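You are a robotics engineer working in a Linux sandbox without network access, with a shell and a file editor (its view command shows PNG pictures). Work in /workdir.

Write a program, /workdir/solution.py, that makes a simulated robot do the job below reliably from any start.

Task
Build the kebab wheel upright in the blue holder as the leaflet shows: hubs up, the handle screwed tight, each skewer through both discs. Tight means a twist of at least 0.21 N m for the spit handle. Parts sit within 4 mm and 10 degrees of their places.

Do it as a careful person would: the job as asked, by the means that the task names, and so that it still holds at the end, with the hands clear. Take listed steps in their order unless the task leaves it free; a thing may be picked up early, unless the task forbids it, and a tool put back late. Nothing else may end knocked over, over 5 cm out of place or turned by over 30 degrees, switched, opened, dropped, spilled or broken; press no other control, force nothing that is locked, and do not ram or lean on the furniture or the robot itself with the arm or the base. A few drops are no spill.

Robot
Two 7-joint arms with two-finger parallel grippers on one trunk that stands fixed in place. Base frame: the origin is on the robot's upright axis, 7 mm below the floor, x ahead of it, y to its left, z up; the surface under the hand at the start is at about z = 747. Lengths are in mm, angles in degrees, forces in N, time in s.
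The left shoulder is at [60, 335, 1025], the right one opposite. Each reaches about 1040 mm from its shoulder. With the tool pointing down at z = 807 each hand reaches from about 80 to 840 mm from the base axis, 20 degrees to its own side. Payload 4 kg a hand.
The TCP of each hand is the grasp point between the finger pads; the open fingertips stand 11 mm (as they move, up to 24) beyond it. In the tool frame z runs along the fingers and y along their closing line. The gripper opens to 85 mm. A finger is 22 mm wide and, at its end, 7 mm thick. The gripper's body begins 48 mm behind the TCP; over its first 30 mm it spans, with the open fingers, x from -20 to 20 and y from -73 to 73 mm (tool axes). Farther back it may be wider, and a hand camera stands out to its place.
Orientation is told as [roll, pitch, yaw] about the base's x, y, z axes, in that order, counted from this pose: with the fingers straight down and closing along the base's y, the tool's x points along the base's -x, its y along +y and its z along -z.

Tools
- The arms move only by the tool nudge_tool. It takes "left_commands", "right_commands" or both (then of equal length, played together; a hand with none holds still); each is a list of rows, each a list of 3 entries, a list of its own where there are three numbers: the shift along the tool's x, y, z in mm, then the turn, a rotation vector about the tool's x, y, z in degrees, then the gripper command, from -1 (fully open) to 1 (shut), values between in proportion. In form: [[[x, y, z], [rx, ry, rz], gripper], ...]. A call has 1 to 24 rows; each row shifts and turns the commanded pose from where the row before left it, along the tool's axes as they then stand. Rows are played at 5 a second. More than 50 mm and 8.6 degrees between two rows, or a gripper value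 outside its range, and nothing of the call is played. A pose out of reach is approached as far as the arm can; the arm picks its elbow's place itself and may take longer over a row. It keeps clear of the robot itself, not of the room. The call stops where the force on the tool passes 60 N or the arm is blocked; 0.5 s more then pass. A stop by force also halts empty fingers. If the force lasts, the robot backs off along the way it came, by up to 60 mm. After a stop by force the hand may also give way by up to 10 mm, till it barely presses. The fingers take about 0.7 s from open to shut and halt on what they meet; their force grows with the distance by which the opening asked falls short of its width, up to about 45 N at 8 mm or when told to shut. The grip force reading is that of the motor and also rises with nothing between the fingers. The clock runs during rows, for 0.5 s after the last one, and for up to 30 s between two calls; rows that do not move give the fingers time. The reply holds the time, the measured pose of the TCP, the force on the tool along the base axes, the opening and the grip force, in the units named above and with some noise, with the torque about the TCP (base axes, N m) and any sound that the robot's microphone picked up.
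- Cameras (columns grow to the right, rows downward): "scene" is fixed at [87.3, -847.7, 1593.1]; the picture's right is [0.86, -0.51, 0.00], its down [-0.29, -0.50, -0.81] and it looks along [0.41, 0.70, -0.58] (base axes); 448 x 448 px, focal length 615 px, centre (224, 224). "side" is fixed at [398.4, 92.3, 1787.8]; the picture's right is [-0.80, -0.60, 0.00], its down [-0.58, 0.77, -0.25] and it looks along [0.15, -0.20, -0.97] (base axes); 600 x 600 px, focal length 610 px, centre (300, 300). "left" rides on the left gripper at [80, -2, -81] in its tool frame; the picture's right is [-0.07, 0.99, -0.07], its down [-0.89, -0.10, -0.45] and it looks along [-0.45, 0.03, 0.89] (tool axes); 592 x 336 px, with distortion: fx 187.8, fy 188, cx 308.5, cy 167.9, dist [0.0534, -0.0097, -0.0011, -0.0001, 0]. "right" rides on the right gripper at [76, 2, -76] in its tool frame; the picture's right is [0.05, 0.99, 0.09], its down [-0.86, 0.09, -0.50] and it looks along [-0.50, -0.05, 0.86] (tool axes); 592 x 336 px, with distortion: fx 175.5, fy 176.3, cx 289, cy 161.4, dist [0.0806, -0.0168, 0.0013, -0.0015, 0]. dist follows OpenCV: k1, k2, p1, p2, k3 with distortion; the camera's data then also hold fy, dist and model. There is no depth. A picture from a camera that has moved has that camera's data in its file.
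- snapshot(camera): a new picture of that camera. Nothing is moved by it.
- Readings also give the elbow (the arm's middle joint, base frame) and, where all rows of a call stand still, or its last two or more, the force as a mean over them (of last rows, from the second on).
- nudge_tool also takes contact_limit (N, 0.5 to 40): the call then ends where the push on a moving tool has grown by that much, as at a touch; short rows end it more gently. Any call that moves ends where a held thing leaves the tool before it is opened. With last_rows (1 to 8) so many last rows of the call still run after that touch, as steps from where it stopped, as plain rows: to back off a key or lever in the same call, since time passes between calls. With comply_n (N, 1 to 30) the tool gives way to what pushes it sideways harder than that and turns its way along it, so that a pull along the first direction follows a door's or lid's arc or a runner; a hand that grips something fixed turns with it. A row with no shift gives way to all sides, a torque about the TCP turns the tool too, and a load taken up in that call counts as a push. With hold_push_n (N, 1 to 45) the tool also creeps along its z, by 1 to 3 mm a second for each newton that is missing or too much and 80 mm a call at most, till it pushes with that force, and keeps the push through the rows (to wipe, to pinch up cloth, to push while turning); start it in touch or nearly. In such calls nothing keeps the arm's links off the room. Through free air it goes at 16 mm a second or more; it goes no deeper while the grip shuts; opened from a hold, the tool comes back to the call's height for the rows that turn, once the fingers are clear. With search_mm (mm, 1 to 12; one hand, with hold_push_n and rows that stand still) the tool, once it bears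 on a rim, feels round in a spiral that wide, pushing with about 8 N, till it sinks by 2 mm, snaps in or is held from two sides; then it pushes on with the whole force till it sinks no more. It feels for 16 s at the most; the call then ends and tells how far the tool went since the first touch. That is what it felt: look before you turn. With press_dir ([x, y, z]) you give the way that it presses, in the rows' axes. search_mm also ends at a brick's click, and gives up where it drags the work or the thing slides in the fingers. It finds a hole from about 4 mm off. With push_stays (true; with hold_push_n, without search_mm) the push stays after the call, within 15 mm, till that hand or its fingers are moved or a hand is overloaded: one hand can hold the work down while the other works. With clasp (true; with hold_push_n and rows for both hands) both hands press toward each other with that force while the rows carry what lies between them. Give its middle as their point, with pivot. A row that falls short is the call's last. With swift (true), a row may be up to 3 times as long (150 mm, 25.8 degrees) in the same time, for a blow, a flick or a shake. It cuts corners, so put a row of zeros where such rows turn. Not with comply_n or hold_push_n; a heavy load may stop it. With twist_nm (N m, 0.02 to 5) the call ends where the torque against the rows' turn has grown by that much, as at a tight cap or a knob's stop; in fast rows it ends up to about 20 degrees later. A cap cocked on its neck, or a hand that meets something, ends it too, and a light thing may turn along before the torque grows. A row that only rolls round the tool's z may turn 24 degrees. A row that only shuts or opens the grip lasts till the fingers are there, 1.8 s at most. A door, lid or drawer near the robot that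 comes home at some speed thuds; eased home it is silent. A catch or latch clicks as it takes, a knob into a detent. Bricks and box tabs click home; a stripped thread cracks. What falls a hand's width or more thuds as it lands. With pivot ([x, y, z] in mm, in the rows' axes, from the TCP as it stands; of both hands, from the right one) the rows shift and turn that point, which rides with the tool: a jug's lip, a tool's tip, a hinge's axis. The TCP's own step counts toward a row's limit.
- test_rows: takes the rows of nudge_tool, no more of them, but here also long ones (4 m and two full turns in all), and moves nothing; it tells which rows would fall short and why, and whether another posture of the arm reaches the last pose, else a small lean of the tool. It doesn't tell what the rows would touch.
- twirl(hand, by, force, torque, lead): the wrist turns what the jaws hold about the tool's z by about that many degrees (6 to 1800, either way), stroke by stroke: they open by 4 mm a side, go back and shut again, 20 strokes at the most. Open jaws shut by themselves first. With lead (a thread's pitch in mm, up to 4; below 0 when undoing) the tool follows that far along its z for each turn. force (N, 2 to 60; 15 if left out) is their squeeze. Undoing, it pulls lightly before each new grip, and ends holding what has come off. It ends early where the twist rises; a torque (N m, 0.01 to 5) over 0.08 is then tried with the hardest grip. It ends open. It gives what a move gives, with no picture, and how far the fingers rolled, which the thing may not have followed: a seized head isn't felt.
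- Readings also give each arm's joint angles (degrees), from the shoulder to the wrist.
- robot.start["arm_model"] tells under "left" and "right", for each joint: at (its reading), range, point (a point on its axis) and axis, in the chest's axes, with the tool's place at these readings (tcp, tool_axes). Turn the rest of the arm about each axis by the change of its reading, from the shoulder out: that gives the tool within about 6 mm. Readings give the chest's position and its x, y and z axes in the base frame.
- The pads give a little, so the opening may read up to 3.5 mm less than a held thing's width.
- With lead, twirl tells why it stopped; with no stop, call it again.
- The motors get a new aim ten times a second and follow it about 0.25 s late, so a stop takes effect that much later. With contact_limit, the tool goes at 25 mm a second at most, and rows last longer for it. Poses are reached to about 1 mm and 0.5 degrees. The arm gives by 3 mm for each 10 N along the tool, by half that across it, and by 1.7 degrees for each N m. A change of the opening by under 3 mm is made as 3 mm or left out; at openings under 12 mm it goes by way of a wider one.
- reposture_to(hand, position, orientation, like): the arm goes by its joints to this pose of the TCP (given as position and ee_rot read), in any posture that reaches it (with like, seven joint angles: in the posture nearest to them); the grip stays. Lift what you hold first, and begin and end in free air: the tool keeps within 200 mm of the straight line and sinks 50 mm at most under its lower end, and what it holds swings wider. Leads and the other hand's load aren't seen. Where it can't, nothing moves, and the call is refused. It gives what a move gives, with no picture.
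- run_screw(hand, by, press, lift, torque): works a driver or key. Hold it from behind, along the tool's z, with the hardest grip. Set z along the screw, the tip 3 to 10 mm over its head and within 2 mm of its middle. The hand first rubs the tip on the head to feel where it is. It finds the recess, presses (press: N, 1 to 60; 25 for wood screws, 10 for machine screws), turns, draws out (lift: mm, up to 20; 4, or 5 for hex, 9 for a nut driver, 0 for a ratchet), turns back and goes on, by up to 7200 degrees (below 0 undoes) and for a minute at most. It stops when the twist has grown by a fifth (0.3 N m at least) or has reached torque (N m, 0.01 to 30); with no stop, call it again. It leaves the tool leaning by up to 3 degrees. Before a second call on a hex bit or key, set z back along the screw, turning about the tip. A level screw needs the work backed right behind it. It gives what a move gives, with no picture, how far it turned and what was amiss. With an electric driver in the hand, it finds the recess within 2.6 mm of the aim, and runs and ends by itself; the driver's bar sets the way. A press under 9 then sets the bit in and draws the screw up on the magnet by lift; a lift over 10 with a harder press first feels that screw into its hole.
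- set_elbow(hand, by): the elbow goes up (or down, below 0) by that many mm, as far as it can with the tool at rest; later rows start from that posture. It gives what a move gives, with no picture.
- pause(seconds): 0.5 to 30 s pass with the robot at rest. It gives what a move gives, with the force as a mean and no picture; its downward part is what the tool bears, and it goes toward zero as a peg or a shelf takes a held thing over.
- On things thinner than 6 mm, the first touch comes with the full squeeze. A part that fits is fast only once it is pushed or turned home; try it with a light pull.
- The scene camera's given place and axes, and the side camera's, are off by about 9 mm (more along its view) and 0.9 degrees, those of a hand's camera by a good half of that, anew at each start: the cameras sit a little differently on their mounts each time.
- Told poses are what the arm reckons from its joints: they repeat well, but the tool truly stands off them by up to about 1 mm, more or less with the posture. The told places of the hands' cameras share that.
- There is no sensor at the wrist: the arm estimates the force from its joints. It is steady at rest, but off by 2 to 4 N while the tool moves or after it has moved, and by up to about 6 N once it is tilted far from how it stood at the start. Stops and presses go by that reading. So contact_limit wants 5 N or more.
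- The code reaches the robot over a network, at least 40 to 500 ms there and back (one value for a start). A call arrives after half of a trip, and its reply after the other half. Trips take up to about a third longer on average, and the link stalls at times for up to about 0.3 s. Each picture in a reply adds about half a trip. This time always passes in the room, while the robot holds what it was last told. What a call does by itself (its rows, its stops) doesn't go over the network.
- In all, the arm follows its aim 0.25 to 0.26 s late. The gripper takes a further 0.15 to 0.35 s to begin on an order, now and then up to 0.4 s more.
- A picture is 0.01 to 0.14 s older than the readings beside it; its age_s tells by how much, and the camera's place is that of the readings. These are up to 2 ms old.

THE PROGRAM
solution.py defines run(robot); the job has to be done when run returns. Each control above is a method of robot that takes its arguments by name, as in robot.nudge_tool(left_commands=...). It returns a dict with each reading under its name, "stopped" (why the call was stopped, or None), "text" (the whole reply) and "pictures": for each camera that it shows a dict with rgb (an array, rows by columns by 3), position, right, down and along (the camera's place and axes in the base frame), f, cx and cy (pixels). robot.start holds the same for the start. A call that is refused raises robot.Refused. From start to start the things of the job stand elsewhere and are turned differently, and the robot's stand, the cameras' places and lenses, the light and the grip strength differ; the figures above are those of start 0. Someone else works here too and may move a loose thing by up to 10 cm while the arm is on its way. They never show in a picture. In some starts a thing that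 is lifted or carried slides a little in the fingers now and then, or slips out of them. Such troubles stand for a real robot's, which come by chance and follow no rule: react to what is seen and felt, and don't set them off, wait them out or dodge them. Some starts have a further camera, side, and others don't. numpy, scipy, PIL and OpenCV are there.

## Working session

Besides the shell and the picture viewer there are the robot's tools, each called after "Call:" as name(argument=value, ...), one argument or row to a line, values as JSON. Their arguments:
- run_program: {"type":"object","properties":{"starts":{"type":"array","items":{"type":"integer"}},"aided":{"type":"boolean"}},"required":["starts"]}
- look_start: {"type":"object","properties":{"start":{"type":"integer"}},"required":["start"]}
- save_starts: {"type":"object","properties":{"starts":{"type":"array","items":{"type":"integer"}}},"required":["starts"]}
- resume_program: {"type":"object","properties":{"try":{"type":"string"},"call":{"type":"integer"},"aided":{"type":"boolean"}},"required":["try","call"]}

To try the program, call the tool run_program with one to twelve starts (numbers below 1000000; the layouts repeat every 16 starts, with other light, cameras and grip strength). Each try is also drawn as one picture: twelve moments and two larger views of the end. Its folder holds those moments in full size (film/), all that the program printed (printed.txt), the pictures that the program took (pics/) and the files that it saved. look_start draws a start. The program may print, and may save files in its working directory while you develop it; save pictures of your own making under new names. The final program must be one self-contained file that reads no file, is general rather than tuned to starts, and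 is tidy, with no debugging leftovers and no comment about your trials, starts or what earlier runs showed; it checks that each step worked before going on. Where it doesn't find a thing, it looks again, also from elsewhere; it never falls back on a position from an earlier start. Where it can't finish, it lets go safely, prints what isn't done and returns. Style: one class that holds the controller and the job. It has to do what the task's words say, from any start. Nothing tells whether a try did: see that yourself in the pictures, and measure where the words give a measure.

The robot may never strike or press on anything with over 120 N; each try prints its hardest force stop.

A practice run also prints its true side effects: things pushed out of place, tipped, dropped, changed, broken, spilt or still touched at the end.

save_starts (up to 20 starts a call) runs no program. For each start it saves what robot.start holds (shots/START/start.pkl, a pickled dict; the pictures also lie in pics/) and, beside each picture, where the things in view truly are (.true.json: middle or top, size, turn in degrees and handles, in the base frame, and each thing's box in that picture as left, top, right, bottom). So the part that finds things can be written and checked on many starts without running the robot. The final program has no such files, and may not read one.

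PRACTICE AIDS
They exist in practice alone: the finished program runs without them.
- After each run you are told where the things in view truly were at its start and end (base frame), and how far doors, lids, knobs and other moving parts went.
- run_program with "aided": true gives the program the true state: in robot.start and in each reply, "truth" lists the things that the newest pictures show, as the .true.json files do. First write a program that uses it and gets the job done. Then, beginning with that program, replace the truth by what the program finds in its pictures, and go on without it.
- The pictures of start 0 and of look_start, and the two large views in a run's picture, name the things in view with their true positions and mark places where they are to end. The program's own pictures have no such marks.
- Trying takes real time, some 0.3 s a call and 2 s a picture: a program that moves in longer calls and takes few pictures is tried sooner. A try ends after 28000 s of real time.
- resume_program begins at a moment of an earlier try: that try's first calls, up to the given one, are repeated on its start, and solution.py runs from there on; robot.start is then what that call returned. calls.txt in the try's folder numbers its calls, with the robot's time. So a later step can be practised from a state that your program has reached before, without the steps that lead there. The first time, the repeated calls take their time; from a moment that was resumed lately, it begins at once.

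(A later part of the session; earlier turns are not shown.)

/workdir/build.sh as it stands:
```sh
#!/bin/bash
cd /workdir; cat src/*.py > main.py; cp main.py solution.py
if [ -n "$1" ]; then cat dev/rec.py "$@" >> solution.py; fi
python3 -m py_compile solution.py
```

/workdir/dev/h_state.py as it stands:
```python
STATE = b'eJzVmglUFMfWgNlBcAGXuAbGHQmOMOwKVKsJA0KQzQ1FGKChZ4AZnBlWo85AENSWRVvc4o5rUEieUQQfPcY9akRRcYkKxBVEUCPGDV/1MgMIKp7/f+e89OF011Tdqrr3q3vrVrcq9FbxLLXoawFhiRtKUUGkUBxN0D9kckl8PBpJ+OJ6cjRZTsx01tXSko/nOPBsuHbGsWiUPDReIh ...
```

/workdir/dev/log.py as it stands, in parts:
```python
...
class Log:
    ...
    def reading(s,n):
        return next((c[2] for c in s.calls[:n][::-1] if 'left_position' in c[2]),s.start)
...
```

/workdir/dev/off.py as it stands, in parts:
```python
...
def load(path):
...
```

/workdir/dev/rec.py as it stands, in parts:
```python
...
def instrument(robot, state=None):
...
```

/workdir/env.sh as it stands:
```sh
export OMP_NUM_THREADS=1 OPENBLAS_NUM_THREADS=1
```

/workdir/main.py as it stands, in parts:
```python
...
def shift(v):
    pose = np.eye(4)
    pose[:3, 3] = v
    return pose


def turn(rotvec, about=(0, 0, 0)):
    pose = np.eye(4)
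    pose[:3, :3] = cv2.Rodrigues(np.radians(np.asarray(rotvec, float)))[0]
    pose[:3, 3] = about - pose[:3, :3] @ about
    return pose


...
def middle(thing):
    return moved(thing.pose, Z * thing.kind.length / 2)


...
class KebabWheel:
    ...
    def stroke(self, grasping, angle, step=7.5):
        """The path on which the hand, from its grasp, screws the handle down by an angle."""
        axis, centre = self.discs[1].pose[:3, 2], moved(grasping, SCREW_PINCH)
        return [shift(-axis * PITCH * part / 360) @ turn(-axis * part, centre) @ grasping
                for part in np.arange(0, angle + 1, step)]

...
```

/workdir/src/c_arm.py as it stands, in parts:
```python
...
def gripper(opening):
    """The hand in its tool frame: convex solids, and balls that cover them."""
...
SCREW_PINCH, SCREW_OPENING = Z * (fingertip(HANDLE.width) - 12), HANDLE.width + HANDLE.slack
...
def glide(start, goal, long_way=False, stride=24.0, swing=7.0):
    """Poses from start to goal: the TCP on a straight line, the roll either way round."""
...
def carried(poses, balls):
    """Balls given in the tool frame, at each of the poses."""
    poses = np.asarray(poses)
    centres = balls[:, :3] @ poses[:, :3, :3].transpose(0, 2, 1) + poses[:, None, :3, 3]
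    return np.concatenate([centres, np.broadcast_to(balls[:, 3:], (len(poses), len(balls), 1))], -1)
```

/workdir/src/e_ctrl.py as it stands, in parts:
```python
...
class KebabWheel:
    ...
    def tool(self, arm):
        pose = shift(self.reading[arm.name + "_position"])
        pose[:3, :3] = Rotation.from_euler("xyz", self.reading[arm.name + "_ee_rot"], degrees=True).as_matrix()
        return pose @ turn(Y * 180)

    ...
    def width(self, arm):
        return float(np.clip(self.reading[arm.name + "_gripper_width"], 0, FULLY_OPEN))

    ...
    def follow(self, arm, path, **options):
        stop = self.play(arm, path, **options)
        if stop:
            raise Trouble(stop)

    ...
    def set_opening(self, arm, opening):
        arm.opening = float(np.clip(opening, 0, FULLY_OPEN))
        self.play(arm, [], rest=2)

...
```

```bash
cd /workdir && cat dev/h_full.py dev/rec.py dev/log.py dev/tq.py dev/fo.py dev/v1.py dev/state.py; ls runs/016_start10 runs/016_start10/film
```

```text
def run(robot):
    rec, job = instrument(robot)
    try: job.build()
    except Exception: print(traceback.format_exc()[-600:])
    finally: rec.save()


# ======== DEV ONLY
import pickle, time, traceback, sys, io, base64, zlib
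np.set_printoptions(suppress=True, precision=2, linewidth=200)
class Rec:
    def __init__(s, robot):
        s.r = robot; s.start = robot.start; s.Refused = robot.Refused; s.n = 0; s.calls = []; s.lines = []; s.states = {}
        s.truth = robot.start.get('truth') or []; s.t0 = time.time(); s.t = 0; s.depth = 0; s.prev = None
    def say(s, *a):
        s.lines.append(f'{s.n:4d} {s.t:5.0f} ' + ' ' * s.depth + ' '.join(str(round(float(x), 2) if isinstance(x, (float, np.floating)) else x) for x in a))
    def __getattr__(s, name):
        def call(**kw):
            r = getattr(s.r, name)(**kw); s.n += 1; s.t = r.get('t', s.t)
            if name == 'snapshot':
                new = r.get('truth') or []
                s.truth = new + [t for t in s.truth if t not in new] * (s.prev == 'snapshot')
            s.prev = name
            keep = {k: v for k, v in r.items() if k != 'truth' or name == 'snapshot'}
            keep['pictures'] = {c: {k: v for k, v in p.items() if k != 'rgb'} for c, p in r.get('pictures', {}).items()}
            s.calls.append((name, kw, keep))
            odd = [l.split('; the commanded')[0][:260] for l in r['text'].split('\n') if l and not l.startswith(('t:', 'left_', 'right_', 'chest', 'left joints', 'right joints'))]
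            if odd and name != 'snapshot': s.say('!', name, odd)
            return r
        return call
    def save(s, **extra):
        s.states[s.n] = dump(s.job)
        pickle.dump(dict(start=s.start, calls=s.calls, states=s.states, **extra), open('log.pkl', 'wb'))
        open('diag.txt', 'w').write('\n'.join(s.lines) + '\n')
        print('real s', round(time.time() - s.t0), 'cpu', round(time.process_time()))
def true_of(rec, job, thing):
    pose = job.tool(job.arms[thing.hand == 'right']) @ thing.pose if thing.hand else thing.pose
    c = moved(pose, Z * thing.kind.length / 2)
    same = [t for t in rec.truth if t['name'] == thing.kind.name]
    return pose, c, min(same, key=lambda t: norm(c - t['centre'])) if same else None
def tell(rec, job, thing):
    pose, c, t = true_of(rec, job, thing)
    s = f'{thing.kind.name.split()[-1]}{"*" if thing.hand else ""} {(c - job.holder.pose[:3, 3]).round(1)} tilt {angle_between(pose[:3, 2], Z):.1f} yaw {wrap(heading(pose[:, 0]) - heading(job.holder.pose[:, 0]), thing.kind.period or 1):.1f}'
    if t: s += f' ERR {(c - t["centre"]).round(1)} ttilt {t["tilt"]} tyaw {wrap(t["yaw"] - heading(job.holder.pose[:, 0]), thing.kind.period or 1):.0f}'
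    return s
def stance(job, arm):
    p = job.tool(arm); z = p[:3, 2]
    return f'{arm.name} {(p[:3, 3] - job.holder.pose[:3, 3]).round(0)} az {heading(-z):.0f} tilt {angle_between(-z, Z):.0f} cam {heading(p[:, 0]):.0f} w {job.width(arm)} F {job.reading[arm.name + "_ft_force"]}'
def wrap_method(rec, job, name, after=None):
    if not hasattr(job, name): return
    f = getattr(job, name)
    def g(*a, **k):
        if not after: rec.states.setdefault(rec.n, dump(job)); rec.say('>', name, *[x.kind.name for x in a if hasattr(x, 'kind')]); rec.depth += 1
        try: r = f(*a, **k)
        except Trouble as e: rec.say('TROUBLE in', name, e); raise
        finally: rec.depth -= not after
        if after: rec.say(name, *after(r, *a, **k))
        return r
    setattr(job, name, g)
KINDS = {v.name: v for v in list(globals().values()) if isinstance(v, Record) and hasattr(v, 'tangents')}
def dump(job):
    class P(pickle.Pickler):
        def persistent_id(s, o):
            if o is Record: return 'Record', 0
            if isinstance(o, Record) and hasattr(o, 'tangents'): return 'kind', o.name
            if isinstance(o, Record) and hasattr(o, 'rgb'): return 'view', o.n
    f = io.BytesIO(); d = {k: v for k, v in vars(job).items() if k != 'robot' and not callable(v)}
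    d['reading'] = {k: v for k, v in d['reading'].items() if k not in ('pictures', 'truth')}
    P(f).dump(d); return f.getvalue()
def restore(blob, robot, view=lambda n: None):
    class U(pickle.Unpickler):
        def persistent_load(s, p): return Record if p[0] == 'Record' else KINDS[p[1]] if p[0] == 'kind' else view(p[1])
    job = KebabWheel.__new__(KebabWheel); vars(job).update(U(io.BytesIO(blob)).load()); job.robot = robot
    for t in {*job.things, *getattr(job, 'parts', []), job}: t.views = [v for v in getattr(t, 'views', []) if v]
    return job
def instrument(robot, state=None):
    rec = Rec(robot)
    job = restore(zlib.decompress(base64.b64decode(state)), rec) if state else KebabWheel(rec)
    if state: job.reading = rec.pause(seconds=0.5)
    look = job.look; rec.job = job
    def look2(*arms):
        rec.states[rec.n] = dump(job)
        views = look(*arms)
        for i, v in enumerate(views): v.n = rec.n - len(views) + 1 + i
        return views
    job.look = look2
    for n in 'survey find_bore fit_rod shift_aside install put insert screw_handle fit_skewer refind confirm inspect stand_back'.split(): wrap_method(rec, job, n)
    W = lambda n, f: wrap_method(rec, job, n, f)
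    W('approach', lambda r, p, g: ([r.cost, stance(job, r.arm), 'phi', round(angle_between(-r.pose[:3, 2], Z))] if r else []))
    W('measure', lambda r, part, views: [r, tell(rec, job, part)] if views else [])
    W('watch', lambda r, *a, **k: [stance(job, r)])
    W('take', lambda r, p, g, pl: [job.width(g.arm), job.reading[g.arm.name + '_grip_force']])
    W('grip_handle', lambda r, arm, g: [r, job.width(arm), job.reading[arm.name + '_grip_force']])
    W('torque', lambda r, arm: [r, job.width(arm)])
    W('tighten', lambda r, arm, path, idle: [r, idle])
    def weighed(r, views, part, poses): return [f'\n                {c:.2f} ' + tell(rec, job, Record(kind=part.kind, pose=p, hand=None)) for c, p in r]
    W('weigh', weighed)
    W('lower', lambda r, arm, *a, **k: [r, stance(job, arm)])
    W('sight', lambda r, arm, targets, *a, **k: [f'\n                {agreement(r, t, job.things):.2f} ' + tell(rec, job, t) for t in [arm.load] * bool(arm.load) + list(targets)])
    return rec, job
"""offline access to runs in the new format: L=Log('006_start1'); job=L.job(n); views=L.views(job,n) (pictures right after call n)"""
exec(open('/workdir/dev/off.py').read()); exec(open('/workdir/dev/rec.py').read())
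class Log:
    def __init__(s,run):
        s.dir=f'/workdir/runs/{run}';s.log=pickle.load(open(s.dir+'/log.pkl','rb'));s.calls=s.log['calls'];s.start=s.log['start'];s.states=s.log.get('states',{})
        s.shots=[i+1 for i,c in enumerate(s.calls) if c[0]=='snapshot']
        files=sorted(glob.glob(s.dir+'/pics/*.png'),key=lambda f:int(f.split('/')[-1].split('_')[0]));s.files=dict(zip(s.shots,files[len(files)-len(s.shots):]))
    def reading(s,n):
        return next((c[2] for c in s.calls[:n][::-1] if 'left_position' in c[2]),s.start)
    def pic(s,n):
        (cam,p),=s.calls[n-1][2]['pictures'].items();assert cam in s.files[n]
        return cam,dict(p,rgb=cv2.imread(s.files[n])[...,::-1].copy())
    def view(s,job,n,st=None):
        r=job.reading;job.reading=s.reading(n)
        st=st or {a.name:Record(pose=job.tool(a),opening=round(job.width(a)),hand=None) for a in job.arms};job.reading=r
        cam,p=s.pic(n);v=view_of(p,job.arms[cam=='right'],st);v.n=n;v.truth=s.calls[n-1][2].get('truth');return v
    def views(s,job,n):
        out=[]
        while n+1 in s.files and len(out)<2: n+=1;out.append(s.view(job,n,out[0].stances if out else None))
        return out
    def job(s,n,views=False):
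        job=restore(s.states[n],None,lambda n:n)
        cache={}
        for t in {*job.things,*getattr(job,'parts',[]),job}: t.views=[cache.get(k) or cache.setdefault(k,s.view(job,k)) for k in t.views] if views else []
        return job
class Replay:
    class Refused(Exception): pass
    def __init__(s,L): s.L=L;s.start=L.start;s.k=0
    def __getattr__(s,name):
        def call(**kw):
            c=s.L.calls[s.k];s.k+=1;assert c[0]==name,(s.k,name,c[0]);r=dict(c[2])
            if name=='snapshot': cam,p=s.L.pic(s.k);r['pictures']={cam:p}
            return r
        return call
import sys,re
for run in sys.argv[1:]:
    out='';on=False
    for l in open(f'/workdir/runs/{run}/diag.txt'):
        w=l.split()
        if '> screw_handle' in l: on=True;out+=f'\n[{w[0]}]'
        if '> fit_skewer' in l: on=False
        if not on or len(w)<3: continue
        if w[2]=='grip_handle': out+=f' G({float(w[3]):.1f},{w[4]})';F=w[5]
        if w[2]=='torque': out+=' %d'%round(float(w[3])*100)
        if w[2]=='tighten': out+=f' => {w[3]} idle {w[4]} [{w[0]}]\n'
        if w[2]=='!': out+=' STOP' if 'stopped' in l else l[12:80]
    print(run,'grip',F,out)
import pickle,sys,numpy as np
# fo.py run arm a b : readings of calls a..b
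C=pickle.load(open(f'/workdir/runs/{sys.argv[1]}/log.pkl','rb'))['calls'];h=sys.argv[2]
for n in range(int(sys.argv[3]),min(len(C),int(sys.argv[4]))+1):
    name,kw,r=C[n-1]
    if name=='snapshot' or name=='nudge_tool' and h+'_commands' not in kw: continue
    print(n,name[:5],len(kw.get(h+'_commands',[])),{k[:7]:v for k,v in kw.items() if 'comm' not in k} or '',r[h+'_position'],r[h+'_ee_rot'],'F',r[h+'_ft_force'],'T',r[h+'_wrist_torque'],r[h+'_gripper_width'],[round(q) for q in r[h+'_joint angles']] if len(sys.argv)>5 else '','STOP'*bool(r['stopped']))
exec(open('/workdir/dev/log.py').read())
# v1.py run n1,n2,.. [scale]  : raw views after call n with the job's things drawn
L=Log(sys.argv[1]);ims=[]
sc=float(sys.argv[3]) if len(sys.argv)>3 else 1.3
for n in map(int,sys.argv[2].split(',')):
    job=L.job(n)
    for v in L.views(job,n): ims.append(draw(v,job.things,job.things,sc=sc,size=None,dots=len(sys.argv)>4))
sheet(ims,2)
import pickle,sys,zlib,base64
S=pickle.load(open(f'/workdir/runs/{sys.argv[1]}/log.pkl','rb'))['states']
open('/workdir/dev/h_state.py','w').write('STATE = %r\n'%base64.b64encode(zlib.compress(S[int(sys.argv[2])])))
runs/016_start10:
calls.txt
diag.txt
film
film.png
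log.pkl
pics
printed.txt
solution.py

runs/016_start10/film:
00_0s.png
01_46s.png
02_120s.png
03_180s.png
04_253s.png
05_379s.png
06_472s.png
07_667s.png
08_929s.png
09_1162s.png
10_1363s.png
11_1594s.png
```

```bash
cd /workdir && . ./env.sh && cat > dev/tq2.py <<'E'
import pickle,sys,numpy as np
from scipy.spatial.transform import Rotation as R
for run in sys.argv[1:]:
    L=pickle.load(open(f'/workdir/runs/{run}/log.pkl','rb'));C=L['calls']
    lines=open(f'/workdir/runs/{run}/diag.txt').read().split('\n')
    a=[int(l.split()[0]) for l in lines if '> screw_handle' in l][-1]
    b=next((int(l.split()[0]) for l in lines if '> fit_skewer' in l and int(l.split()[0])>a),len(C))
    gaps={int(l.split()[0]):float(l.split()[3]) for l in lines if ' grip_handle ' in l and 'TROUBLE' not in l}
    h=None;out='';prev=None
    for n in range(a+1,b+1):
        name,kw,r=C[n-1]
        if name=='snapshot': continue
        if n in gaps:
            h=[k for k in kw if 'commands' in k][0].split('_')[0]
            out+=f'\n{n} G{gaps[n]:.1f} w{r[h+"_gripper_width"]} f{r[h+"_grip_force"]}:'
        if h and h+'_commands' in kw:
            rot=R.from_euler('xyz',r[h+'_ee_rot'],degrees=True)
            d=0 if prev is None else (rot*prev.inv()).as_rotvec(degrees=True)[2];prev=rot
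            g=kw[h+'_commands'][0][2]
            out+=(' %d'%round(100*r[h+'_wrist_torque'][2]) if g>0.9 else ' o%d'%round(100*r[h+'_wrist_torque'][2]))+(f'({d:.0f})' if abs(d)>5 else '')+('S' if r['stopped'] else '')
    print(run,out)
E
python3 dev/tq2.py 016_start8 016_start2 016_start0
```

```text
016_start8 
219 G7.0 w28.2 f27.0: 6 -3(-172) -10(-7) o-12 o4(172) o3(7) o5
228 G6.6 w28.2 f26.7: 4 10(-173) 1(-7) o3 o-4(173) o-5(7)
236 G6.0 w28.2 f27.1: -4 3(-172) -6(-7) o0 o-4(172) o-11(7) o-3
245 G5.4 w28.2 f26.9: -5 17(-49)S o17 o-6(49) o-4
252 G5.2 w27.5 f26.6: -4 -5(-172) 9(-7) o1 o-23(172) o3(7) o1
261 G4.5 w27.5 f26.9: 1 17(-172) 1(-7) o-5 o13(172) o-11(7) o0
270 G3.9 w27.5 f26.9: 4 9(-172) 15(-8) o16 o9(173) o-4(7)
278 G3.2 w27.5 f26.8: -3 7(-173) 8(-7) o16 o-5(172) o3(7) o-11
287 G2.6 w27.5 f27.0: -11 1(-92)S o3 o16(92)
293 G2.4 w27.5 f26.6: 16 1 -1 4 -6 -15 -4 8 3 13 3 14 4 -12 -5 -9 -5 7 7 15 14 -3 -2 -13 9 13 10 0 14 2 -5 o-8 o-9(90) o-11
329 G1.9 w27.5 f26.6: -14 -4 -5 -5 -2 -10 0 -10 10 21 6 0 -7 -1 10 7 3 -6 2 -1 4 -2 -3 10 6 -10 12 17 -2 -3 -12 o-12 o-1(90) o2
365 G1.6 w27.5 f27.4: 1 4 -7 11 -1 -2 0 -3 -2 -5 -11 4 6 11 -3 0 -10 -12 -12 -2 -8 -11 8 4 0 3 8 -1 12 -4 -21 o-24 o2(90) o-14
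401 G1.2 w27.5 f27.1: -11 -12 -8 -17 -13 -3 -1 -10 -2 -10 8 10 0 1 3 3 -7 10 8 0 -1 5 5 6 1 4 -10 -13 7 19 4 o1 o-5(90) o-6
437 G0.9 w27.5 f26.9: -6 4 1 -2 -15 -18 -13 6 -5 -6 -14 7 4 13 2 5 12 3 12 10 25 1 -8 -13 -10 -21 -17 -10 18 17 6 o4 o-13 o8(172) o-13(-16) o-14
016_start2 
191 G6.8 w27.7 f41.6: -13 -4(-90) o-2 o3(90)
197 G6.5 w27.7 f41.8: 1 10(-90) o11 o-6(90) o2 o1
205 G6.1 w27.7 f41.7: 8 -4(-90) o-7 o10(89) o-1
212 G5.8 w27.7 f41.7: 1 3(-90) o0 o0(89)
218 G5.5 w27.7 f42.2: 1 4(-90) o1 o2(89) o-6
225 G5.2 w27.7 f42.0: -6 -4(-90) o-7 o10(90) o13
232 G4.8 w27.7 f42.1: 12 8(-90) o15 o-19(90) o-17
239 G4.4 w27.7 f41.8: -16 7(-90) o7 o6(90) o9
246 G4.1 w27.7 f41.9: 9 14(-90) o2 o-14(90) o-9
253 G3.8 w27.7 f42.0: -7 9(-90) o18 o14(90) o-3
260 G3.5 w27.7 f42.1: -3 -10(-90) o-6 o-7(90) o-12 o-14
268 G3.2 w27.7 f42.2: -14 -4(-90) o-3 o1(90)
274 G3.0 w27.7 f41.3: -4 12(-90) o1 o3(89) o-6
281 G2.6 w27.7 f42.0: -5 3(-90) o3 o-1(90)
287 G2.4 w27.7 f42.4: 3 4(-90) o5 o3(90) o0 o7
295 G2.0 w27.7 f41.8: 10 -1(-90) o-2 o-1(90) o7
302 G1.7 w27.7 f41.4: 7 10(-90) o-9 o8(90) o-5 o2
310 G1.3 w27.7 f41.4: 4 22(-90) o17 o-7(90) o-8 o-7
318 G1.1 w27.7 f42.5: -7 10(-90) o10 o3(89) o7
325 G0.7 w27.7 f42.7: 7 15(-90) o15 o0(90) o3
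332 G0.3 w27.7 f41.7: 4 16(-90) o13 o-10(90) o-4 o-17
340 G0.0 w27.7 f41.9: -17 12(-54)S o12 o5(55)
346 G0.0 w27.7 f42.4: 6 -5 -6 3 6 8 o-2 o-8 o12(87) o12
016_start0 
267 G7.1 w27.6 f44.9: -2 -4(-172) -4(-7) o6 o0(173) o-5(8) o-14
276 G6.5 w27.6 f44.8: -1 2(-173) -5(-7) o-1 o-12(172) o-12(8) o-10
285 G5.9 w27.6 f44.3: -5 -14(-173) -20(-8) o-19 o1(173) o1(7) o-5
294 G5.3 w27.6 f44.3: -7 -3(-173) -10(-7) o-4 o-1(173) o-9(7) o3 o-4
304 G4.7 w27.6 f44.7: -2 -16(-173) 1(-7) o-2 o-5(173) o4(8) o-13
313 G3.9 w27.6 f44.6: -10 -10(-173) 3(-7) o-7 o-2(173) o-4(7) o-15
322 G3.4 w27.6 f44.9: -15 -5(-172) -12(-8) o-13 o-2(173) o-8(8) o-8
331 G2.6 w27.6 f44.6: -4 -3(-172) 2(-8) o-6 o-1(172) o-6(7) o-6
340 G1.9 w27.6 f45.0: -1 0(-172) 3(-8) o-12 o-6(173) o-7(7) o-11
349 G0.1 w27.6 f45.0: 0 -1(-173) 4(-8) o3 o-15(173) o-1(7) o-10 o-6
359 G0.0 w27.6 f45.0: -10 -9(-173) -2(-7) o5 o-8(173) o-1(7) o1
368 G0.0 w27.6 f44.7: -2 4(-172) 2(-8) o-6 o-6(172) o-8(7) o-22
377 G0.0 w27.6 f44.5: -18 -8(-7)S o-11 o-5(7) o-4 o-7
385 G0.0 w27.6 f44.6: -7 -2 8 32 44 46 o-4 o-6 o0(-129) o0
```

```bash
cd /workdir && . ./env.sh && python3 dev/tq2.py 016_start1 016_start4 016_start10 | awk 'length>0' | cut -c1-220
```

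```text
016_start1 
357 G7.1 w27.8 f29.6: 16 -6(-172) -8(-7) o9 o9(172) o-16(7) o1 o-2
367 G6.4 w27.8 f29.6: 2 -2(-173) 8(-7) o-5 o-15(173) o2(7) o-1
376 G5.9 w27.8 f30.2: 1 9(-172) -5(-8) o5 o1(173) o-3(7) o-6
385 G5.3 w27.8 f30.0: -5 -4(-172) -6(-7) o2 o9(172) o4(7) o-10 o-2
395 G4.7 w27.8 f29.8: 13 9(-172) 18(-7) o19 o16(172) o2(8) o12 o12
405 G4.2 w27.8 f29.2: 11 10(-173) 4(-7) o21 o14(172) o5(7) o-8 o-4
415 G3.5 w27.8 f30.1: -1 -1(-172) 6(-8) o6 o3(172) o1(7) o-15 o6
425 G3.0 w27.8 f30.1: 11 1(-172) -6(-8) o11 o3(172) o-12(7) o-6
434 G2.2 w27.8 f29.6: -5 -7(-173) -2(-7) o-5 o-8(172) o-7(7)
442 G1.6 w27.8 f29.6: 4 17(-173) -7(-7) o-15 o-5(172) o8(8) o1 o4
452 G0.0 w27.8 f30.2: 0 -5(-172) -4(-7) o-2 o-1(172) o-4(8)
460 G0.0 w27.8 f29.7: -4 9(-172) 7(-7) o-2 o17(172) o22(7) o-4 o-4
470 G0.0 w27.8 f29.5: 0 1(-14)S o2 o5(14) o-1
477 G0.0 w27.8 f29.7: -4 39 35 24 29 26 23 34 33 37 o9 o-5 o9(-117) o9
016_start4 
396 G6.9 w27.5 f28.1: 2 -6(-172) -6(-7) o-6 o-10(172) o0(7)
404 G6.3 w27.5 f27.7: 5 4(-172) 2(-8) o-1 o8(172) o4(7) o5
413 G5.8 w27.5 f27.9: 5 6(-172) 3(-8) o-5 o-6(172) o-2(7) o-5 o-10
423 G5.2 w27.5 f27.5: -9 0(-172) 6(-8) o11 o3(172) o3(7) o-1 o4
433 G4.5 w27.5 f28.0: 3 5(-173) 3(-7) o6 o2(173) o-2(7) o-7 o-14
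443 G3.9 w27.5 f27.5: -12 1(-173) 12(-7) o9 o12(173) o19(7) o21
452 G3.3 w27.5 f27.3: 23 7(-172) 3(-8) o2 o11(172) o8(7) o4
461 G2.7 w27.5 f27.9: 2 -5(-172) -2(-7) o6 o6(173) o16(8) o20 o16
471 G2.1 w27.5 f27.3: 14 3(-173) 3(-7) o3 o0(172) o4(7) o6
480 G1.4 w27.5 f27.7: 4 6(-172) 11(-8) o3 o-8(173) o-1(7) o-4
489 G0.8 w27.5 f28.3: -2 15(-173) 7(-7) o-1 o5(172) o13(7) o13 o15
499 G0.1 w27.5 f28.2: 14 -1(-172) 8(-7) o6 o6(172) o-4(7) o-6
508 G0.0 w27.5 f28.0: -7 4(-16)S o4 o4(16)
514 G0.0 w27.5 f28.2: 6 2 23 26 29 34 39 43 34 36 33 30 o5 o0 o14(30) o14
016_start10 
256 G7.1 w28.0 f29.4: -4 -12(-173) -1(-7) o-1 o-3(173) o1(7) o-4 o-4
266 G6.5 w28.0 f29.6: -4 -8(-172) 2(-7) o-2 o2(172) o4(8) o-2
275 G5.7 w28.0 f29.9: -2 9(-172) 8(-8) o7 o0(172) o-9(8)
283 G5.2 w28.0 f29.7: -8 3(-172) -9(-8) o-11 o7(172) o-1(8)
291 G4.5 w28.0 f29.7: -1 2(-172) 2(-8) o2 o-8(173) o12(7)
299 G3.9 w28.0 f29.7: 12 17(-172) 8(-8) o2 o-1(172) o10(7) o7 o13
309 G3.2 w28.0 f30.0: 11 4(-173) 7(-7) o8 o0(173) o2(7) o-2 o-3
319 G2.5 w28.0 f30.1: 1 3(-172) -2(-7) o-6 o-10(172) o13(8)
327 G1.9 w28.0 f30.0: 14 -1(-172) -1(-8) o-1 o-3(172) o8(7) o8
336 G1.1 w28.0 f29.5: 8 2(-172) 3(-7) o-2 o1(173) o-2(7) o-2
345 G0.4 w28.0 f30.1: -2 5(-172) 2(-8) o1 o-6(172) o-3(7) o-1
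354 G0.0 w28.0 f29.5: -1 21(-172) 28(-7) o15 o1(172) o14(7) o3
363 G0.0 w28.0 f29.4: 6 -11(-25)S o-12 o6(25)
369 G0.0 w27.6 f29.9: 6 38 43 40 39 o-2 o-3 o5(174) o3 o3
```

```bash
cd /workdir && . ./env.sh && for a in "016_start4 506 528" "016_start1 468 489" "016_start0 376 392" "016_start10 354 375" "016_start2 338 353"; do set -- $a; echo $1; h=$(grep ' watch ' runs/$1/diag.txt | awk -v n=$2 '$1<n' | tail -1 | awk '{print ($4=="left")?"right":"left"}'); python3 dev/fo.py $1 $h $2 $3 | cut -c1-170; done
```

```text
016_start4
507 nudge 3  [557.8, -26.1, 989.2] [-0.3, -0.3, -31.6] F [-0.1, -0.6, -1.7] T [0.2, -0.07, -0.06] 38.4  
508 nudge 2  [557.8, -26.1, 989.1] [-0.4, -0.3, -31.6] F [-0.1, -0.6, -1.7] T [0.18, -0.07, -0.07] 27.5  
509 nudge 24 {'twist_n': 0.3} [557.6, -25.8, 989.1] [-0.3, -0.2, -47.9] F [0.3, -0.4, -0.5] T [0.11, 0.12, 0.04] 27.5  STOP
510 nudge 2  [557.7, -25.8, 989.1] [-0.3, -0.2, -47.9] F [0.1, -0.4, -0.6] T [0.08, 0.11, 0.04] 38.4  
511 nudge 5  [557.7, -26.0, 988.9] [-0.3, -0.2, -31.6] F [-0.8, -1.2, -0.1] T [0.15, 0.0, 0.04] 38.4  
514 nudge 2  [557.7, -26.0, 988.9] [-0.3, -0.2, -31.7] F [-0.8, -1.1, 0.1] T [0.15, -0.01, 0.06] 27.5  
515 nudge 3  [557.9, -26.2, 988.9] [-0.3, -0.2, -34.4] F [-0.7, -1.1, -0.8] T [0.25, 0.0, 0.02] 27.5  
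516 nudge 3  [557.8, -26.1, 988.9] [-0.3, -0.1, -37.6] F [-0.4, -1.0, 0.6] T [0.28, 0.07, 0.23] 27.5  
517 nudge 3  [557.9, -26.2, 988.9] [-0.2, -0.6, -40.6] F [0.2, -1.6, -0.9] T [0.21, 0.06, 0.26] 27.5  
518 nudge 3  [558.3, -26.5, 988.8] [-0.4, -0.3, -43.7] F [1.2, -2.0, -0.7] T [0.26, -0.11, 0.29] 27.5  
519 nudge 3  [558.3, -26.9, 988.8] [-0.3, -0.3, -46.7] F [3.1, -2.8, -0.2] T [0.21, 0.01, 0.34] 27.5  
520 nudge 3  [557.9, -26.2, 988.7] [-0.2, -0.3, -49.7] F [3.6, -3.6, 0.6] T [0.2, 0.12, 0.39] 27.5  
521 nudge 3  [557.6, -25.7, 988.7] [-0.3, 0.0, -52.7] F [1.9, -4.0, -0.2] T [0.25, -0.02, 0.43] 27.5  
522 nudge 3  [557.4, -25.8, 988.7] [-0.1, 0.0, -55.6] F [1.5, -2.2, -1.3] T [0.27, -0.04, 0.34] 28.2  
523 nudge 3  [557.1, -24.9, 988.8] [-0.4, -0.2, -58.7] F [1.5, -1.1, -0.5] T [0.29, -0.15, 0.36] 28.2  
524 nudge 3  [557.1, -25.2, 988.8] [-0.2, 0.0, -61.4] F [-0.7, 1.0, -0.1] T [0.36, -0.14, 0.33] 28.2  
525 nudge 3  [557.6, -25.9, 988.7] [-0.2, -0.4, -64.7] F [-1.4, 2.6, -0.2] T [0.17, -0.09, 0.3] 27.5  
526 nudge 2  [558.1, -26.1, 988.9] [-0.2, -0.4, -65.2] F [-1.5, 0.1, -1.4] T [0.15, -0.22, 0.05] 38.1  
527 nudge 7  [557.9, -26.0, 1034.6] [-0.2, -0.4, -65.2] F [0.1, 0.2, -0.4] T [-0.01, -0.01, 0.0] 38.1  
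528 nudge 15  [467.9, -369.5, 1072.7] [-0.1, -0.4, -35.4] F [-1.0, -1.0, -1.1] T [0.23, -0.12, 0.14] 38.1  
016_start1
468 nudge 3  [534.5, 105.6, 987.1] [0.0, 0.2, 179.5] F [-1.3, 0.6, -0.8] T [-0.09, -0.06, -0.04] 38.5  
469 nudge 3  [535.3, 104.5, 986.2] [0.0, 0.2, 179.6] F [-3.9, 1.2, 0.2] T [-0.14, -0.33, -0.04] 38.5  
470 nudge 2  [535.4, 104.6, 986.4] [0.0, 0.2, 179.6] F [-3.6, 2.0, -0.1] T [-0.14, -0.28, 0.0] 27.8  
471 nudge 24 {'twist_n': 0.3} [535.1, 104.5, 986.3] [0.0, 0.2, 166.0] F [-0.8, 2.4, -2.7] T [-0.33, 0.19, 0.01] 27.8  STOP
472 nudge 2  [535.2, 104.5, 986.3] [0.0, 0.2, 166.0] F [-0.9, 2.0, -2.6] T [-0.35, 0.15, 0.02] 38.5  
473 nudge 5  [535.6, 104.9, 986.7] [0.0, 0.3, 179.6] F [0.8, 2.1, -1.0] T [-0.27, 0.18, 0.05] 38.5  
476 nudge 3  [534.9, 105.7, 986.5] [0.0, 0.3, 179.5] F [-1.2, 1.6, -1.1] T [0.03, -0.22, -0.01] 38.5  
477 nudge 2  [534.9, 105.7, 986.6] [0.0, 0.3, 179.5] F [-1.1, 1.5, -1.2] T [0.0, -0.18, -0.04] 27.8  
478 nudge 3  [535.0, 105.3, 986.6] [0.0, 0.3, 177.0] F [-0.8, 1.6, -1.4] T [-0.27, 0.01, 0.39] 27.8  
479 nudge 3  [534.8, 105.4, 986.6] [0.0, 0.4, 173.5] F [0.7, 1.4, -2.1] T [-0.41, -0.02, 0.35] 27.8  
480 nudge 3  [535.2, 105.3, 986.6] [0.0, 0.1, 170.4] F [0.1, 1.0, -2.1] T [-0.48, 0.13, 0.24] 27.8  
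481 nudge 3  [535.0, 105.7, 986.6] [0.1, 0.2, 167.5] F [-0.6, -2.0, -1.0] T [-0.27, -0.12, 0.29] 27.8  
482 nudge 3  [534.4, 105.8, 986.6] [0.2, 0.4, 164.3] F [0.8, -1.8, -0.8] T [-0.1, 0.21, 0.26] 27.8  
483 nudge 3  [534.8, 105.7, 986.6] [0.3, 0.5, 161.8] F [-0.3, -1.8, 1.3] T [0.02, 0.02, 0.23] 27.8  
484 nudge 3  [535.1, 105.4, 986.5] [-0.2, 0.2, 158.4] F [-2.3, 0.3, 0.0] T [-0.46, 0.07, 0.34] 27.8  
485 nudge 3  [534.7, 105.8, 986.5] [0.0, 0.4, 155.5] F [-1.8, -2.6, -0.8] T [-0.2, -0.06, 0.33] 27.8  
486 nudge 3  [535.0, 105.8, 986.4] [0.1, 0.4, 152.6] F [-3.4, -2.5, 0.1] T [-0.07, -0.23, 0.37] 27.8  
487 nudge 2  [535.1, 107.1, 986.1] [0.1, 0.4, 152.1] F [-0.8, 0.4, -1.9] T [-0.1, 0.1, 0.09] 38.5  
488 nudge 8  [535.2, 107.3, 1031.3] [0.1, 0.4, 152.1] F [-0.7, 2.7, -1.7] T [-0.29, 0.16, -0.05] 38.5  
489 nudge 17  [469.9, 369.6, 1071.8] [0.2, 0.2, 34.7] F [-1.4, -1.1, 0.1] T [0.24, -0.16, 0.09] 38.5  
016_start0
376 nudge 3  [568.9, 23.1, 992.0] [0.2, 0.3, -179.3] F [0.7, 0.5, -0.2] T [-0.11, 0.17, -0.22] 38.4  
377 nudge 2  [568.9, 23.1, 992.1] [0.2, 0.3, -179.8] F [1.3, 0.8, 0.2] T [-0.01, 0.15, -0.18] 27.6  
378 nudge 24 {'twist_n': 0.3} [568.9, 23.3, 992.0] [0.3, 0.3, 172.9] F [0.8, 0.4, 0.2] T [-0.15, -0.02, -0.08] 27.6  STOP
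379 nudge 2  [568.9, 23.2, 992.0] [0.3, 0.3, 172.8] F [0.8, 0.6, 0.1] T [-0.19, -0.01, -0.11] 38.4  
380 nudge 4  [568.9, 23.1, 992.3] [0.3, 0.3, -180.0] F [0.2, 0.7, -0.6] T [-0.31, 0.0, -0.05] 38.4  
383 nudge 3  [569.0, 23.0, 992.4] [-0.4, 0.1, -179.5] F [0.1, 1.1, -0.1] T [-0.26, -0.14, -0.04] 38.4  
384 nudge 3  [568.0, 23.7, 992.2] [0.3, 0.3, -179.5] F [0.2, 1.2, 0.0] T [-0.2, 0.04, -0.07] 38.4  
385 nudge 2  [568.0, 23.7, 992.2] [0.3, 0.3, -179.5] F [0.2, 1.1, 0.0] T [-0.19, 0.04, -0.07] 27.6  
386 nudge 3  [568.1, 24.0, 992.2] [0.4, 0.3, 177.8] F [0.2, 1.8, 0.3] T [-0.41, 0.0, -0.02] 27.6  
387 nudge 3  [568.1, 23.9, 992.2] [0.3, 0.3, 174.6] F [-0.3, 1.1, 0.0] T [-0.35, -0.04, 0.08] 27.6  
388 nudge 3  [568.1, 23.7, 992.2] [0.3, 0.3, 171.8] F [0.1, 0.7, 0.1] T [-0.41, -0.07, 0.32] 27.6  
389 nudge 3  [568.1, 23.6, 992.1] [0.2, 0.3, 168.8] F [0.1, 0.3, 0.5] T [-0.21, -0.11, 0.44] 27.6  
390 nudge 3  [568.1, 23.6, 992.1] [0.2, 0.3, 165.5] F [0.2, 0.2, -0.2] T [-0.18, -0.01, 0.46] 27.6  
391 nudge 2  [568.1, 23.6, 992.2] [0.2, 0.3, 164.4] F [0.5, 0.9, 0.0] T [-0.25, -0.03, -0.04] 38.4  
392 nudge 8  [567.7, 23.6, 1037.1] [0.2, 0.3, 164.5] F [1.9, 0.2, -0.3] T [-0.2, 0.3, -0.06] 38.4  
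016_start10
354 nudge 2  [636.5, 95.7, 992.8] [-0.1, 0.1, -127.4] F [-1.2, -0.6, 0.5] T [0.05, -0.09, -0.01] 28.0  
355 nudge 24 {'twist_n': 0.3} [636.2, 95.5, 992.3] [0.0, -0.1, 60.3] F [-1.1, -0.6, -1.3] T [0.06, -0.2, 0.21] 28.0  
356 nudge 3 {'twist_n': 0.3} [636.3, 95.5, 992.3] [0.0, -0.1, 52.9] F [-1.8, -0.6, -3.2] T [0.18, -0.24, 0.28] 28.0  
357 nudge 2  [636.4, 95.4, 993.0] [0.0, -0.1, 52.9] F [-0.6, -0.7, -0.5] T [0.09, -0.08, 0.15] 38.5  
358 nudge 24  [635.9, 95.1, 992.5] [-0.2, 0.4, -135.2] F [-1.4, -0.2, 0.5] T [-0.1, -0.19, 0.01] 38.5  
359 nudge 3  [635.9, 95.4, 991.7] [-0.1, 0.4, -127.8] F [-0.1, -1.2, 0.6] T [0.1, -0.02, 0.14] 38.5  
362 nudge 3  [635.8, 95.1, 993.3] [-0.1, 0.5, -127.3] F [-0.7, -1.1, 0.0] T [0.12, -0.07, 0.03] 38.5  
363 nudge 2  [635.9, 95.1, 993.2] [0.1, 0.0, -127.3] F [-0.4, -0.8, -0.2] T [-0.04, -0.05, 0.06] 28.0  
364 nudge 24 {'twist_n': 0.3} [637.0, 95.6, 993.3] [-0.1, 0.1, -152.7] F [-0.9, -0.5, -0.3] T [0.1, -0.1, -0.11] 27.3  STOP
365 nudge 2  [637.1, 95.7, 993.3] [-0.1, 0.1, -152.7] F [-1.1, -0.9, -0.3] T [0.08, -0.09, -0.12] 37.4  
366 nudge 6  [636.6, 95.1, 992.8] [0.0, 0.2, -127.3] F [-0.5, -0.6, -0.8] T [0.0, -0.06, 0.06] 37.4  
369 nudge 2  [635.4, 95.2, 993.0] [0.0, 0.1, -127.3] F [-0.9, -0.3, -1.0] T [-0.06, -0.13, 0.06] 27.6  
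370 nudge 3  [635.6, 94.9, 993.0] [-0.1, 0.2, -129.4] F [0.2, -1.2, -1.5] T [-0.07, -0.07, 0.38] 27.6  
371 nudge 3  [635.7, 95.1, 993.0] [0.0, -0.1, -133.4] F [-1.0, -1.1, -1.1] T [-0.28, -0.19, 0.43] 27.6  
372 nudge 3  [635.8, 95.6, 993.0] [0.3, 0.2, -136.4] F [1.1, -1.3, -1.0] T [-0.03, -0.23, 0.4] 27.6  
373 nudge 3  [635.6, 95.5, 993.0] [0.1, 0.0, -139.3] F [1.5, -1.4, -0.6] T [0.01, -0.14, 0.39] 28.0  
374 nudge 2  [635.1, 95.6, 993.2] [0.1, 0.0, -139.8] F [-1.8, 0.2, 0.2] T [-0.02, -0.1, -0.02] 38.5  
375 nudge 8  [634.6, 95.3, 1038.1] [0.1, 0.0, -139.8] F [-0.4, -0.8, 0.4] T [-0.01, 0.0, -0.03] 38.5  
016_start2
338 nudge 3  [679.9, -22.2, 990.0] [0.2, 19.9, -108.3] F [0.5, -1.6, 1.8] T [0.03, 0.04, -0.04] 38.4  
339 nudge 3  [680.6, -23.1, 989.4] [-0.2, 19.6, -108.5] F [-0.4, -1.5, 1.8] T [0.09, -0.04, -0.17] 38.4  
340 nudge 2  [680.5, -23.1, 989.5] [-0.1, 19.6, -108.4] F [-0.7, -1.6, 1.8] T [0.09, -0.07, -0.17] 27.7  
341 nudge 15 {'twist_n': 0.3} [677.6, -21.2, 989.4] [-0.3, 19.6, -162.9] F [-0.5, -2.0, 0.2] T [0.29, -0.02, 0.12] 27.7  STOP
342 nudge 2  [677.6, -21.1, 989.4] [-0.3, 19.6, -162.9] F [-0.4, -2.1, 0.3] T [0.29, -0.01, 0.12] 38.4  
343 nudge 10  [680.1, -23.1, 989.8] [0.0, 19.7, -108.2] F [-0.6, -1.5, 1.7] T [0.17, -0.13, 0.05] 38.4  
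346 nudge 2  [680.1, -23.1, 990.1] [0.1, 19.7, -108.2] F [-0.5, -1.6, 1.9] T [0.17, -0.12, 0.06] 27.7  
347 nudge 3  [680.1, -23.2, 990.0] [0.0, 19.7, -111.5] F [-1.0, -0.2, 3.0] T [0.01, -0.07, -0.05] 27.7  
348 nudge 3  [679.7, -22.8, 990.0] [0.1, 19.7, -114.2] F [0.8, -0.7, 3.7] T [-0.12, 0.0, -0.06] 27.7  
349 nudge 3  [679.4, -23.0, 990.2] [0.1, 19.7, -117.1] F [1.2, -0.8, 0.7] T [0.09, 0.12, 0.03] 27.7  
350 nudge 3  [679.5, -22.9, 990.2] [0.0, 19.7, -120.2] F [0.4, -2.9, 3.2] T [0.38, 0.11, 0.06] 27.7  
351 nudge 3  [679.2, -23.1, 990.2] [0.0, 19.8, -123.1] F [0.8, -1.1, 4.5] T [0.12, 0.26, 0.08] 27.7  
352 nudge 2  [678.7, -22.3, 988.9] [0.0, 19.8, -123.2] F [0.0, -1.0, 0.7] T [0.24, 0.09, -0.02] 38.4  
353 nudge 8  [670.5, -34.8, 1031.8] [0.0, 19.8, -123.1] F [-0.7, -1.3, 0.5] T [0.12, -0.04, -0.08] 38.4  
```

```bash
cd /workdir && . ./env.sh && python3 - <<'E'
import pickle
S=pickle.load(open('runs/016_start0/log.pkl','rb'))['states']
print([k for k in S if 370<k<400])
E
python3 dev/state.py 016_start0 380; cat > dev/h_x.py <<'E'
def run(robot):
    rec, job = instrument(robot, STATE)
    arm = min(job.arms, key=lambda a: norm(job.tool(a)[:3, 3] - middle(job.handle)))
    job.set_opening(arm, 0)
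    out = []
    for pose in job.stroke(job.tool(arm), 120, 3)[1:]:
        job.follow(arm, glide(job.tool(arm), pose))
        out.append((round(100 * job.reading[arm.name + '_wrist_torque'][2]), job.width(arm)))
    job.set_opening(arm, SCREW_OPENING)
    print(' '.join(f'{a}/{b}' for a, b in out), job.reading[arm.name + '_wrist_torque'], rec.lines)
E
./build.sh dev/h_state.py dev/h_x.py; grep -n "TROUBLE\|> \|!" runs/016_start10/diag.txt | head -40 | cut -c1-200
```

```text
[373, 380, 396, 399]
1:   3     9 > survey
8:  23    54 > find_bore
13:  31   107 > fit_rod
14:  31   107  > install spit rod
18:  39   128   > put
20:  42   145    > insert
27:  51   159     ! nudge_tool ['stopped in row 16 (right hand): the force on the tool changed by as much as was asked']
32:  59   180 > install skewer disc
36:  68   201  > put
37:  69   204   ! nudge_tool ['heard: thud', 'stopped in row 11 (left hand): the held thing left the tool']
38:  69   204   TROUBLE in put the skewer disc slipped out of the fingers
39:  69   204  TROUBLE in install the skewer disc slipped out of the fingers
40:  72   214 > refind skewer disc
45:  94   272  > confirm skewer disc
50: 102   325 > install skewer disc
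54: 110   343  > put
56: 113   359   > insert
63: 122   377    ! nudge_tool ['stopped in row 7 (left hand): the force on the tool changed by as much as was asked']
68: 130   396 > install spacer sleeve
72: 138   418  > put
74: 140   426   > insert
81: 150   445    ! nudge_tool ['stopped in row 5 (left hand): the force on the tool changed by as much as was asked']
86: 158   464 > install skewer disc
89: 162   475  TROUBLE in take the skewer disc is no longer where it was
90: 162   475  TROUBLE in install the skewer disc is no longer where it was
91: 165   488 > refind skewer disc
96: 185   533  > confirm skewer disc
101: 193   588 > install skewer disc
105: 202   611  > put
107: 204   620   > insert
114: 212   633    ! nudge_tool ['stopped in row 14 (left hand): the force on the tool changed by as much as was asked']
119: 220   651 > install spit handle
123: 228   669  > put
125: 231   681   > insert
132: 239   692    ! nudge_tool ['stopped in row 10 (right hand): the force on the tool changed by as much as was asked']
137: 247   711 > screw_handle
200: 364   999  ! nudge_tool ['stopped in row 5 (left hand): the torque grew by the amount asked']
210: 380  1034 > fit_skewer
211: 380  1034  > install kebab skewer
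215: 388  1061   > put
```

Call:
resume_program(
  try="016_start0",
  call=384,
  aided=true,
)

```text
start 0: the program ran to its end; ended at 1004 s after 43 calls; force stops 0; side effects: none; picture: runs/017_start0/film.png
truly, at the start (base frame, mm): spit rod middle [707.0, -84.0, 772.0], turned -1.0 degrees; skewer disc middle [414.0, 43.0, 757.0], turned 84.0 degrees; skewer disc middle [618.0, 257.0, 757.0], turned -114.0 degrees; spacer sleeve middle [714.0, 87.0, 805.0], turned -91.0 degrees; kebab skewer middle [527.0, -125.0, 838.0], turned -91.0 degrees; kebab skewer middle [577.0, -126.0, 838.0], turned -91.0 degrees; kebab skewer middle [528.0, -170.0, 838.0], turned -91.0 degrees; kebab skewer middle [578.0, -171.0, 838.0], turned -91.0 degrees; kebab skewer middle [527.0, -218.0, 838.0], turned -91.0 degrees; kebab skewer middle [577.0, -218.0, 838.0], turned -91.0 degrees; spit handle middle [766.0, 14.0, 761.0], turned -58.0 degrees; gas valve middle [483.0, -364.0, 779.0], turned -38.0 degrees; gas valve middle [615.0, -348.0, 779.0], turned -100.0 degrees; gas valve middle [471.0, -430.0, 779.0], turned -58.0 degrees
truly, at the end (base frame, mm): spit rod middle [568.0, 23.0, 863.0], turned 26.0 degrees; skewer disc middle [568.0, 23.0, 825.0], turned 146.0 degrees; skewer disc middle [568.0, 23.0, 944.0], turned -34.0 degrees; spacer sleeve middle [568.0, 24.0, 884.0], turned -122.0 degrees; kebab skewer middle [527.0, -125.0, 838.0], turned -91.0 degrees; kebab skewer middle [577.0, -126.0, 838.0], turned -91.0 degrees; kebab skewer middle [528.0, -170.0, 838.0], turned -91.0 degrees; kebab skewer middle [578.0, -171.0, 838.0], turned -91.0 degrees; kebab skewer middle [527.0, -218.0, 838.0], turned -91.0 degrees; kebab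 skewer middle [577.0, -218.0, 838.0], turned -91.0 degrees; spit handle middle [568.0, 23.0, 976.0], turned -170.0 degrees; gas valve middle [615.0, -348.0, 779.0], turned -100.0 degrees; gas valve middle [483.0, -364.0, 779.0], turned -38.0 degrees; igniter cell middle [710.0, -358.0, 776.0], turned -91.0 degrees; gas valve middle [471.0, -430.0, 779.0], turned -58.0 degrees; leaflet middle [902.0, -56.0, 880.0], turned -92.0 degrees
-4/27.6 9/27.6 38/27.6 40/27.6 44/27.6 37/27.6 50/27.6 66/27.6 56/27.6 48/27.6 35/27.6 39/27.6 36/27.6 42/28.1 34/27.6 25/27.6 42/27.6 44/27.2 68/27.2 71/26.8 62/27.2 70/27.2 77/27.2 54/27.6 64/27.6 47/28.1 36/28.1 36/27.6 28/27.6 39/27.2 42/27.2 54/26.8 54/27.2 57/27.6 63/27.6 66/27.6 50/28.1 49/28.1 46/27.6 49/27.6 [-0.27, 0.1, 0.08] []
```

```bash
cd /workdir && . ./env.sh && cat > dev/near.py <<'E'
exec(open('/workdir/dev/log.py').read())
# near.py run x y z r : calls whose path brings the hand within r of a point
L=Log(sys.argv[1]);P=np.array(list(map(float,sys.argv[2:5])));rr=float(sys.argv[5])
job=L.job(max(L.states))
for n,(name,kw,r) in enumerate(L.calls,1):
    if name!='nudge_tool': continue
    for arm in job.arms:
        rows=kw.get(arm.name+'_commands')
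        if not rows: continue
        job.reading=L.reading(n-1);p=job.tool(arm);poses=[]
        for s,t,g in rows: p=p@shift(s)@turn(t);poses.append(p)
        b=carried(poses,gripper(round(job.width(arm))).balls)
        d=(norm(b[...,:3]-P,axis=-1)-b[...,3]).min(1)
        if d.min()<rr: print(n,arm.name,d.min().round(),d.argmin(),len(rows),poses[d.argmin()][:3,3].round(),poses[d.argmin()][:3,2].round(2),job.width(arm))
E
python3 dev/near.py 016_start10 686 -262 800 110; python3 - <<'E'
import pickle,numpy as np
C=pickle.load(open('/workdir/runs/016_start10/log.pkl','rb'))['calls']
last={}
for n,(name,kw,r) in enumerate(C,1):
    if name=='snapshot':
        for t in r.get('truth') or []:
            if t['name'] not in ('spit rod','skewer disc','spacer sleeve','kebab skewer','spit handle'):
                k=(t['name'],tuple(np.round(t['centre'])))
                if k not in last: last[k]=n;print(n,{a:b for a,b in t.items() if a!='box'})
E
sed -n 119,128p runs/016_start10/diag.txt | cut -c1-220
```

```text
29 right 64.0 11 15 [ 720. -283.  868.] [ 0.34 -0.09 -0.94] 85.0
31 right 63.0 0 15 [ 719. -283.  867.] [ 0.33 -0.09 -0.94] 85.0
222 right 3.0 16 19 [ 697. -229.  799.] [ 0.6   0.62 -0.5 ] 38.1
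224 right 3.0 3 4 [ 709. -218.  788.] [ 0.6   0.62 -0.5 ] 38.1
225 right -12.0 7 10 [ 730. -196.  771.] [ 0.6   0.62 -0.5 ] 38.1
226 right -13.0 0 2 [ 731. -196.  770.] [ 0.6   0.63 -0.5 ] 38.1
227 right -8.0 0 4 [ 730. -196.  777.] [ 0.6   0.62 -0.5 ] 28.0
228 right 7.0 0 6 [ 730. -196.  793.] [ 0.6   0.62 -0.5 ] 28.0
229 right 44.0 0 24 [ 729. -195.  853.] [ 0.6   0.62 -0.5 ] 28.0
5 {'name': 'gas valve', 'centre': [615.0, -390.0, 780.0], 'size': [22.0, 51.0, 64.0], 'yaw': -64.0, 'tilt': 0, 'foot_top_z': [748.0, 812.0]}
5 {'name': 'gas valve', 'centre': [620.0, -341.0, 780.0], 'size': [22.0, 51.0, 64.0], 'yaw': -107.0, 'tilt': 0, 'foot_top_z': [748.0, 812.0]}
5 {'name': 'gas valve', 'centre': [686.0, -262.0, 780.0], 'size': [22.0, 51.0, 64.0], 'yaw': -130.0, 'tilt': 0, 'foot_top_z': [748.0, 812.0]}
5 {'name': 'gas valve', 'centre': [723.0, -395.0, 780.0], 'size': [22.0, 51.0, 64.0], 'yaw': -90.0, 'tilt': 0, 'foot_top_z': [748.0, 812.0]}
5 {'name': 'igniter module', 'centre': [801.0, -370.0, 785.0], 'size': [40.0, 28.0, 74.0], 'yaw': -49.0, 'tilt': 0, 'foot_top_z': [748.0, 822.0]}
7 {'name': 'leaflet', 'centre': [933.0, 57.0, 881.0], 'size': [420.0, 193.0, 265.0], 'yaw': -85.0, 'tilt': 0, 'foot_top_z': [748.0, 1014.0]}
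17 {'name': 'igniter cell', 'centre': [810.0, -272.0, 777.0], 'size': [14.0, 14.0, 50.0], 'yaw': -86.0, 'tilt': 0, 'foot_top_z': [752.0, 803.0]}
26 {'name': 'igniter button', 'centre': [949.0, -251.0, 761.0], 'size': [29.0, 29.0, 25.0], 'yaw': -90.0, 'tilt': 0, 'foot_top_z': [748.0, 773.0]}
26 {'name': 'knurled lock nut', 'centre': [893.0, -307.0, 753.0], 'size': [34.0, 32.0, 10.0], 'yaw': -100.0, 'tilt': 0, 'foot_top_z': [748.0, 758.0]}
232 {'name': 'gas valve', 'centre': [698.0, -248.0, 759.0], 'size': [22.0, 51.0, 64.0], 'yaw': 32.0, 'tilt': 90, 'foot_top_z': [748.0, 770.0]}
 220   651 > install spit handle
 222   659  approach 8.67 right [  61. -326.   51.] az -134 tilt 60 cam 46 w 38.1 F [1.7, -2.5, -0.8] phi 30
 223   659  measure 0.59 handle [ 104.1 -279.7   13.8] tilt 90.0 yaw -3.2 ERR [-0.3  0.4  0. ] ttilt 90 tyaw -3
 228   669  take 28.0 29.6
 228   669  > put
 231   681   watch left [-45. 141. 259.] az 81 tilt 48 cam -128 w 85.0 F [-0.2, 0.9, -0.1]
 231   681   > insert
 233   681    sight 
                0.55 handle* [ -2.4  -0.2 268.7] tilt 0.7 yaw 3.3 ERR [ 0.1 -0.1 -0.1] ttilt 0 tyaw 3 
                0.51 disc [ -0.6  -0.  197.2] tilt 0.1 yaw 3.4 ERR [ 0.  -0.9  0.4] ttilt 0 tyaw 4
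```

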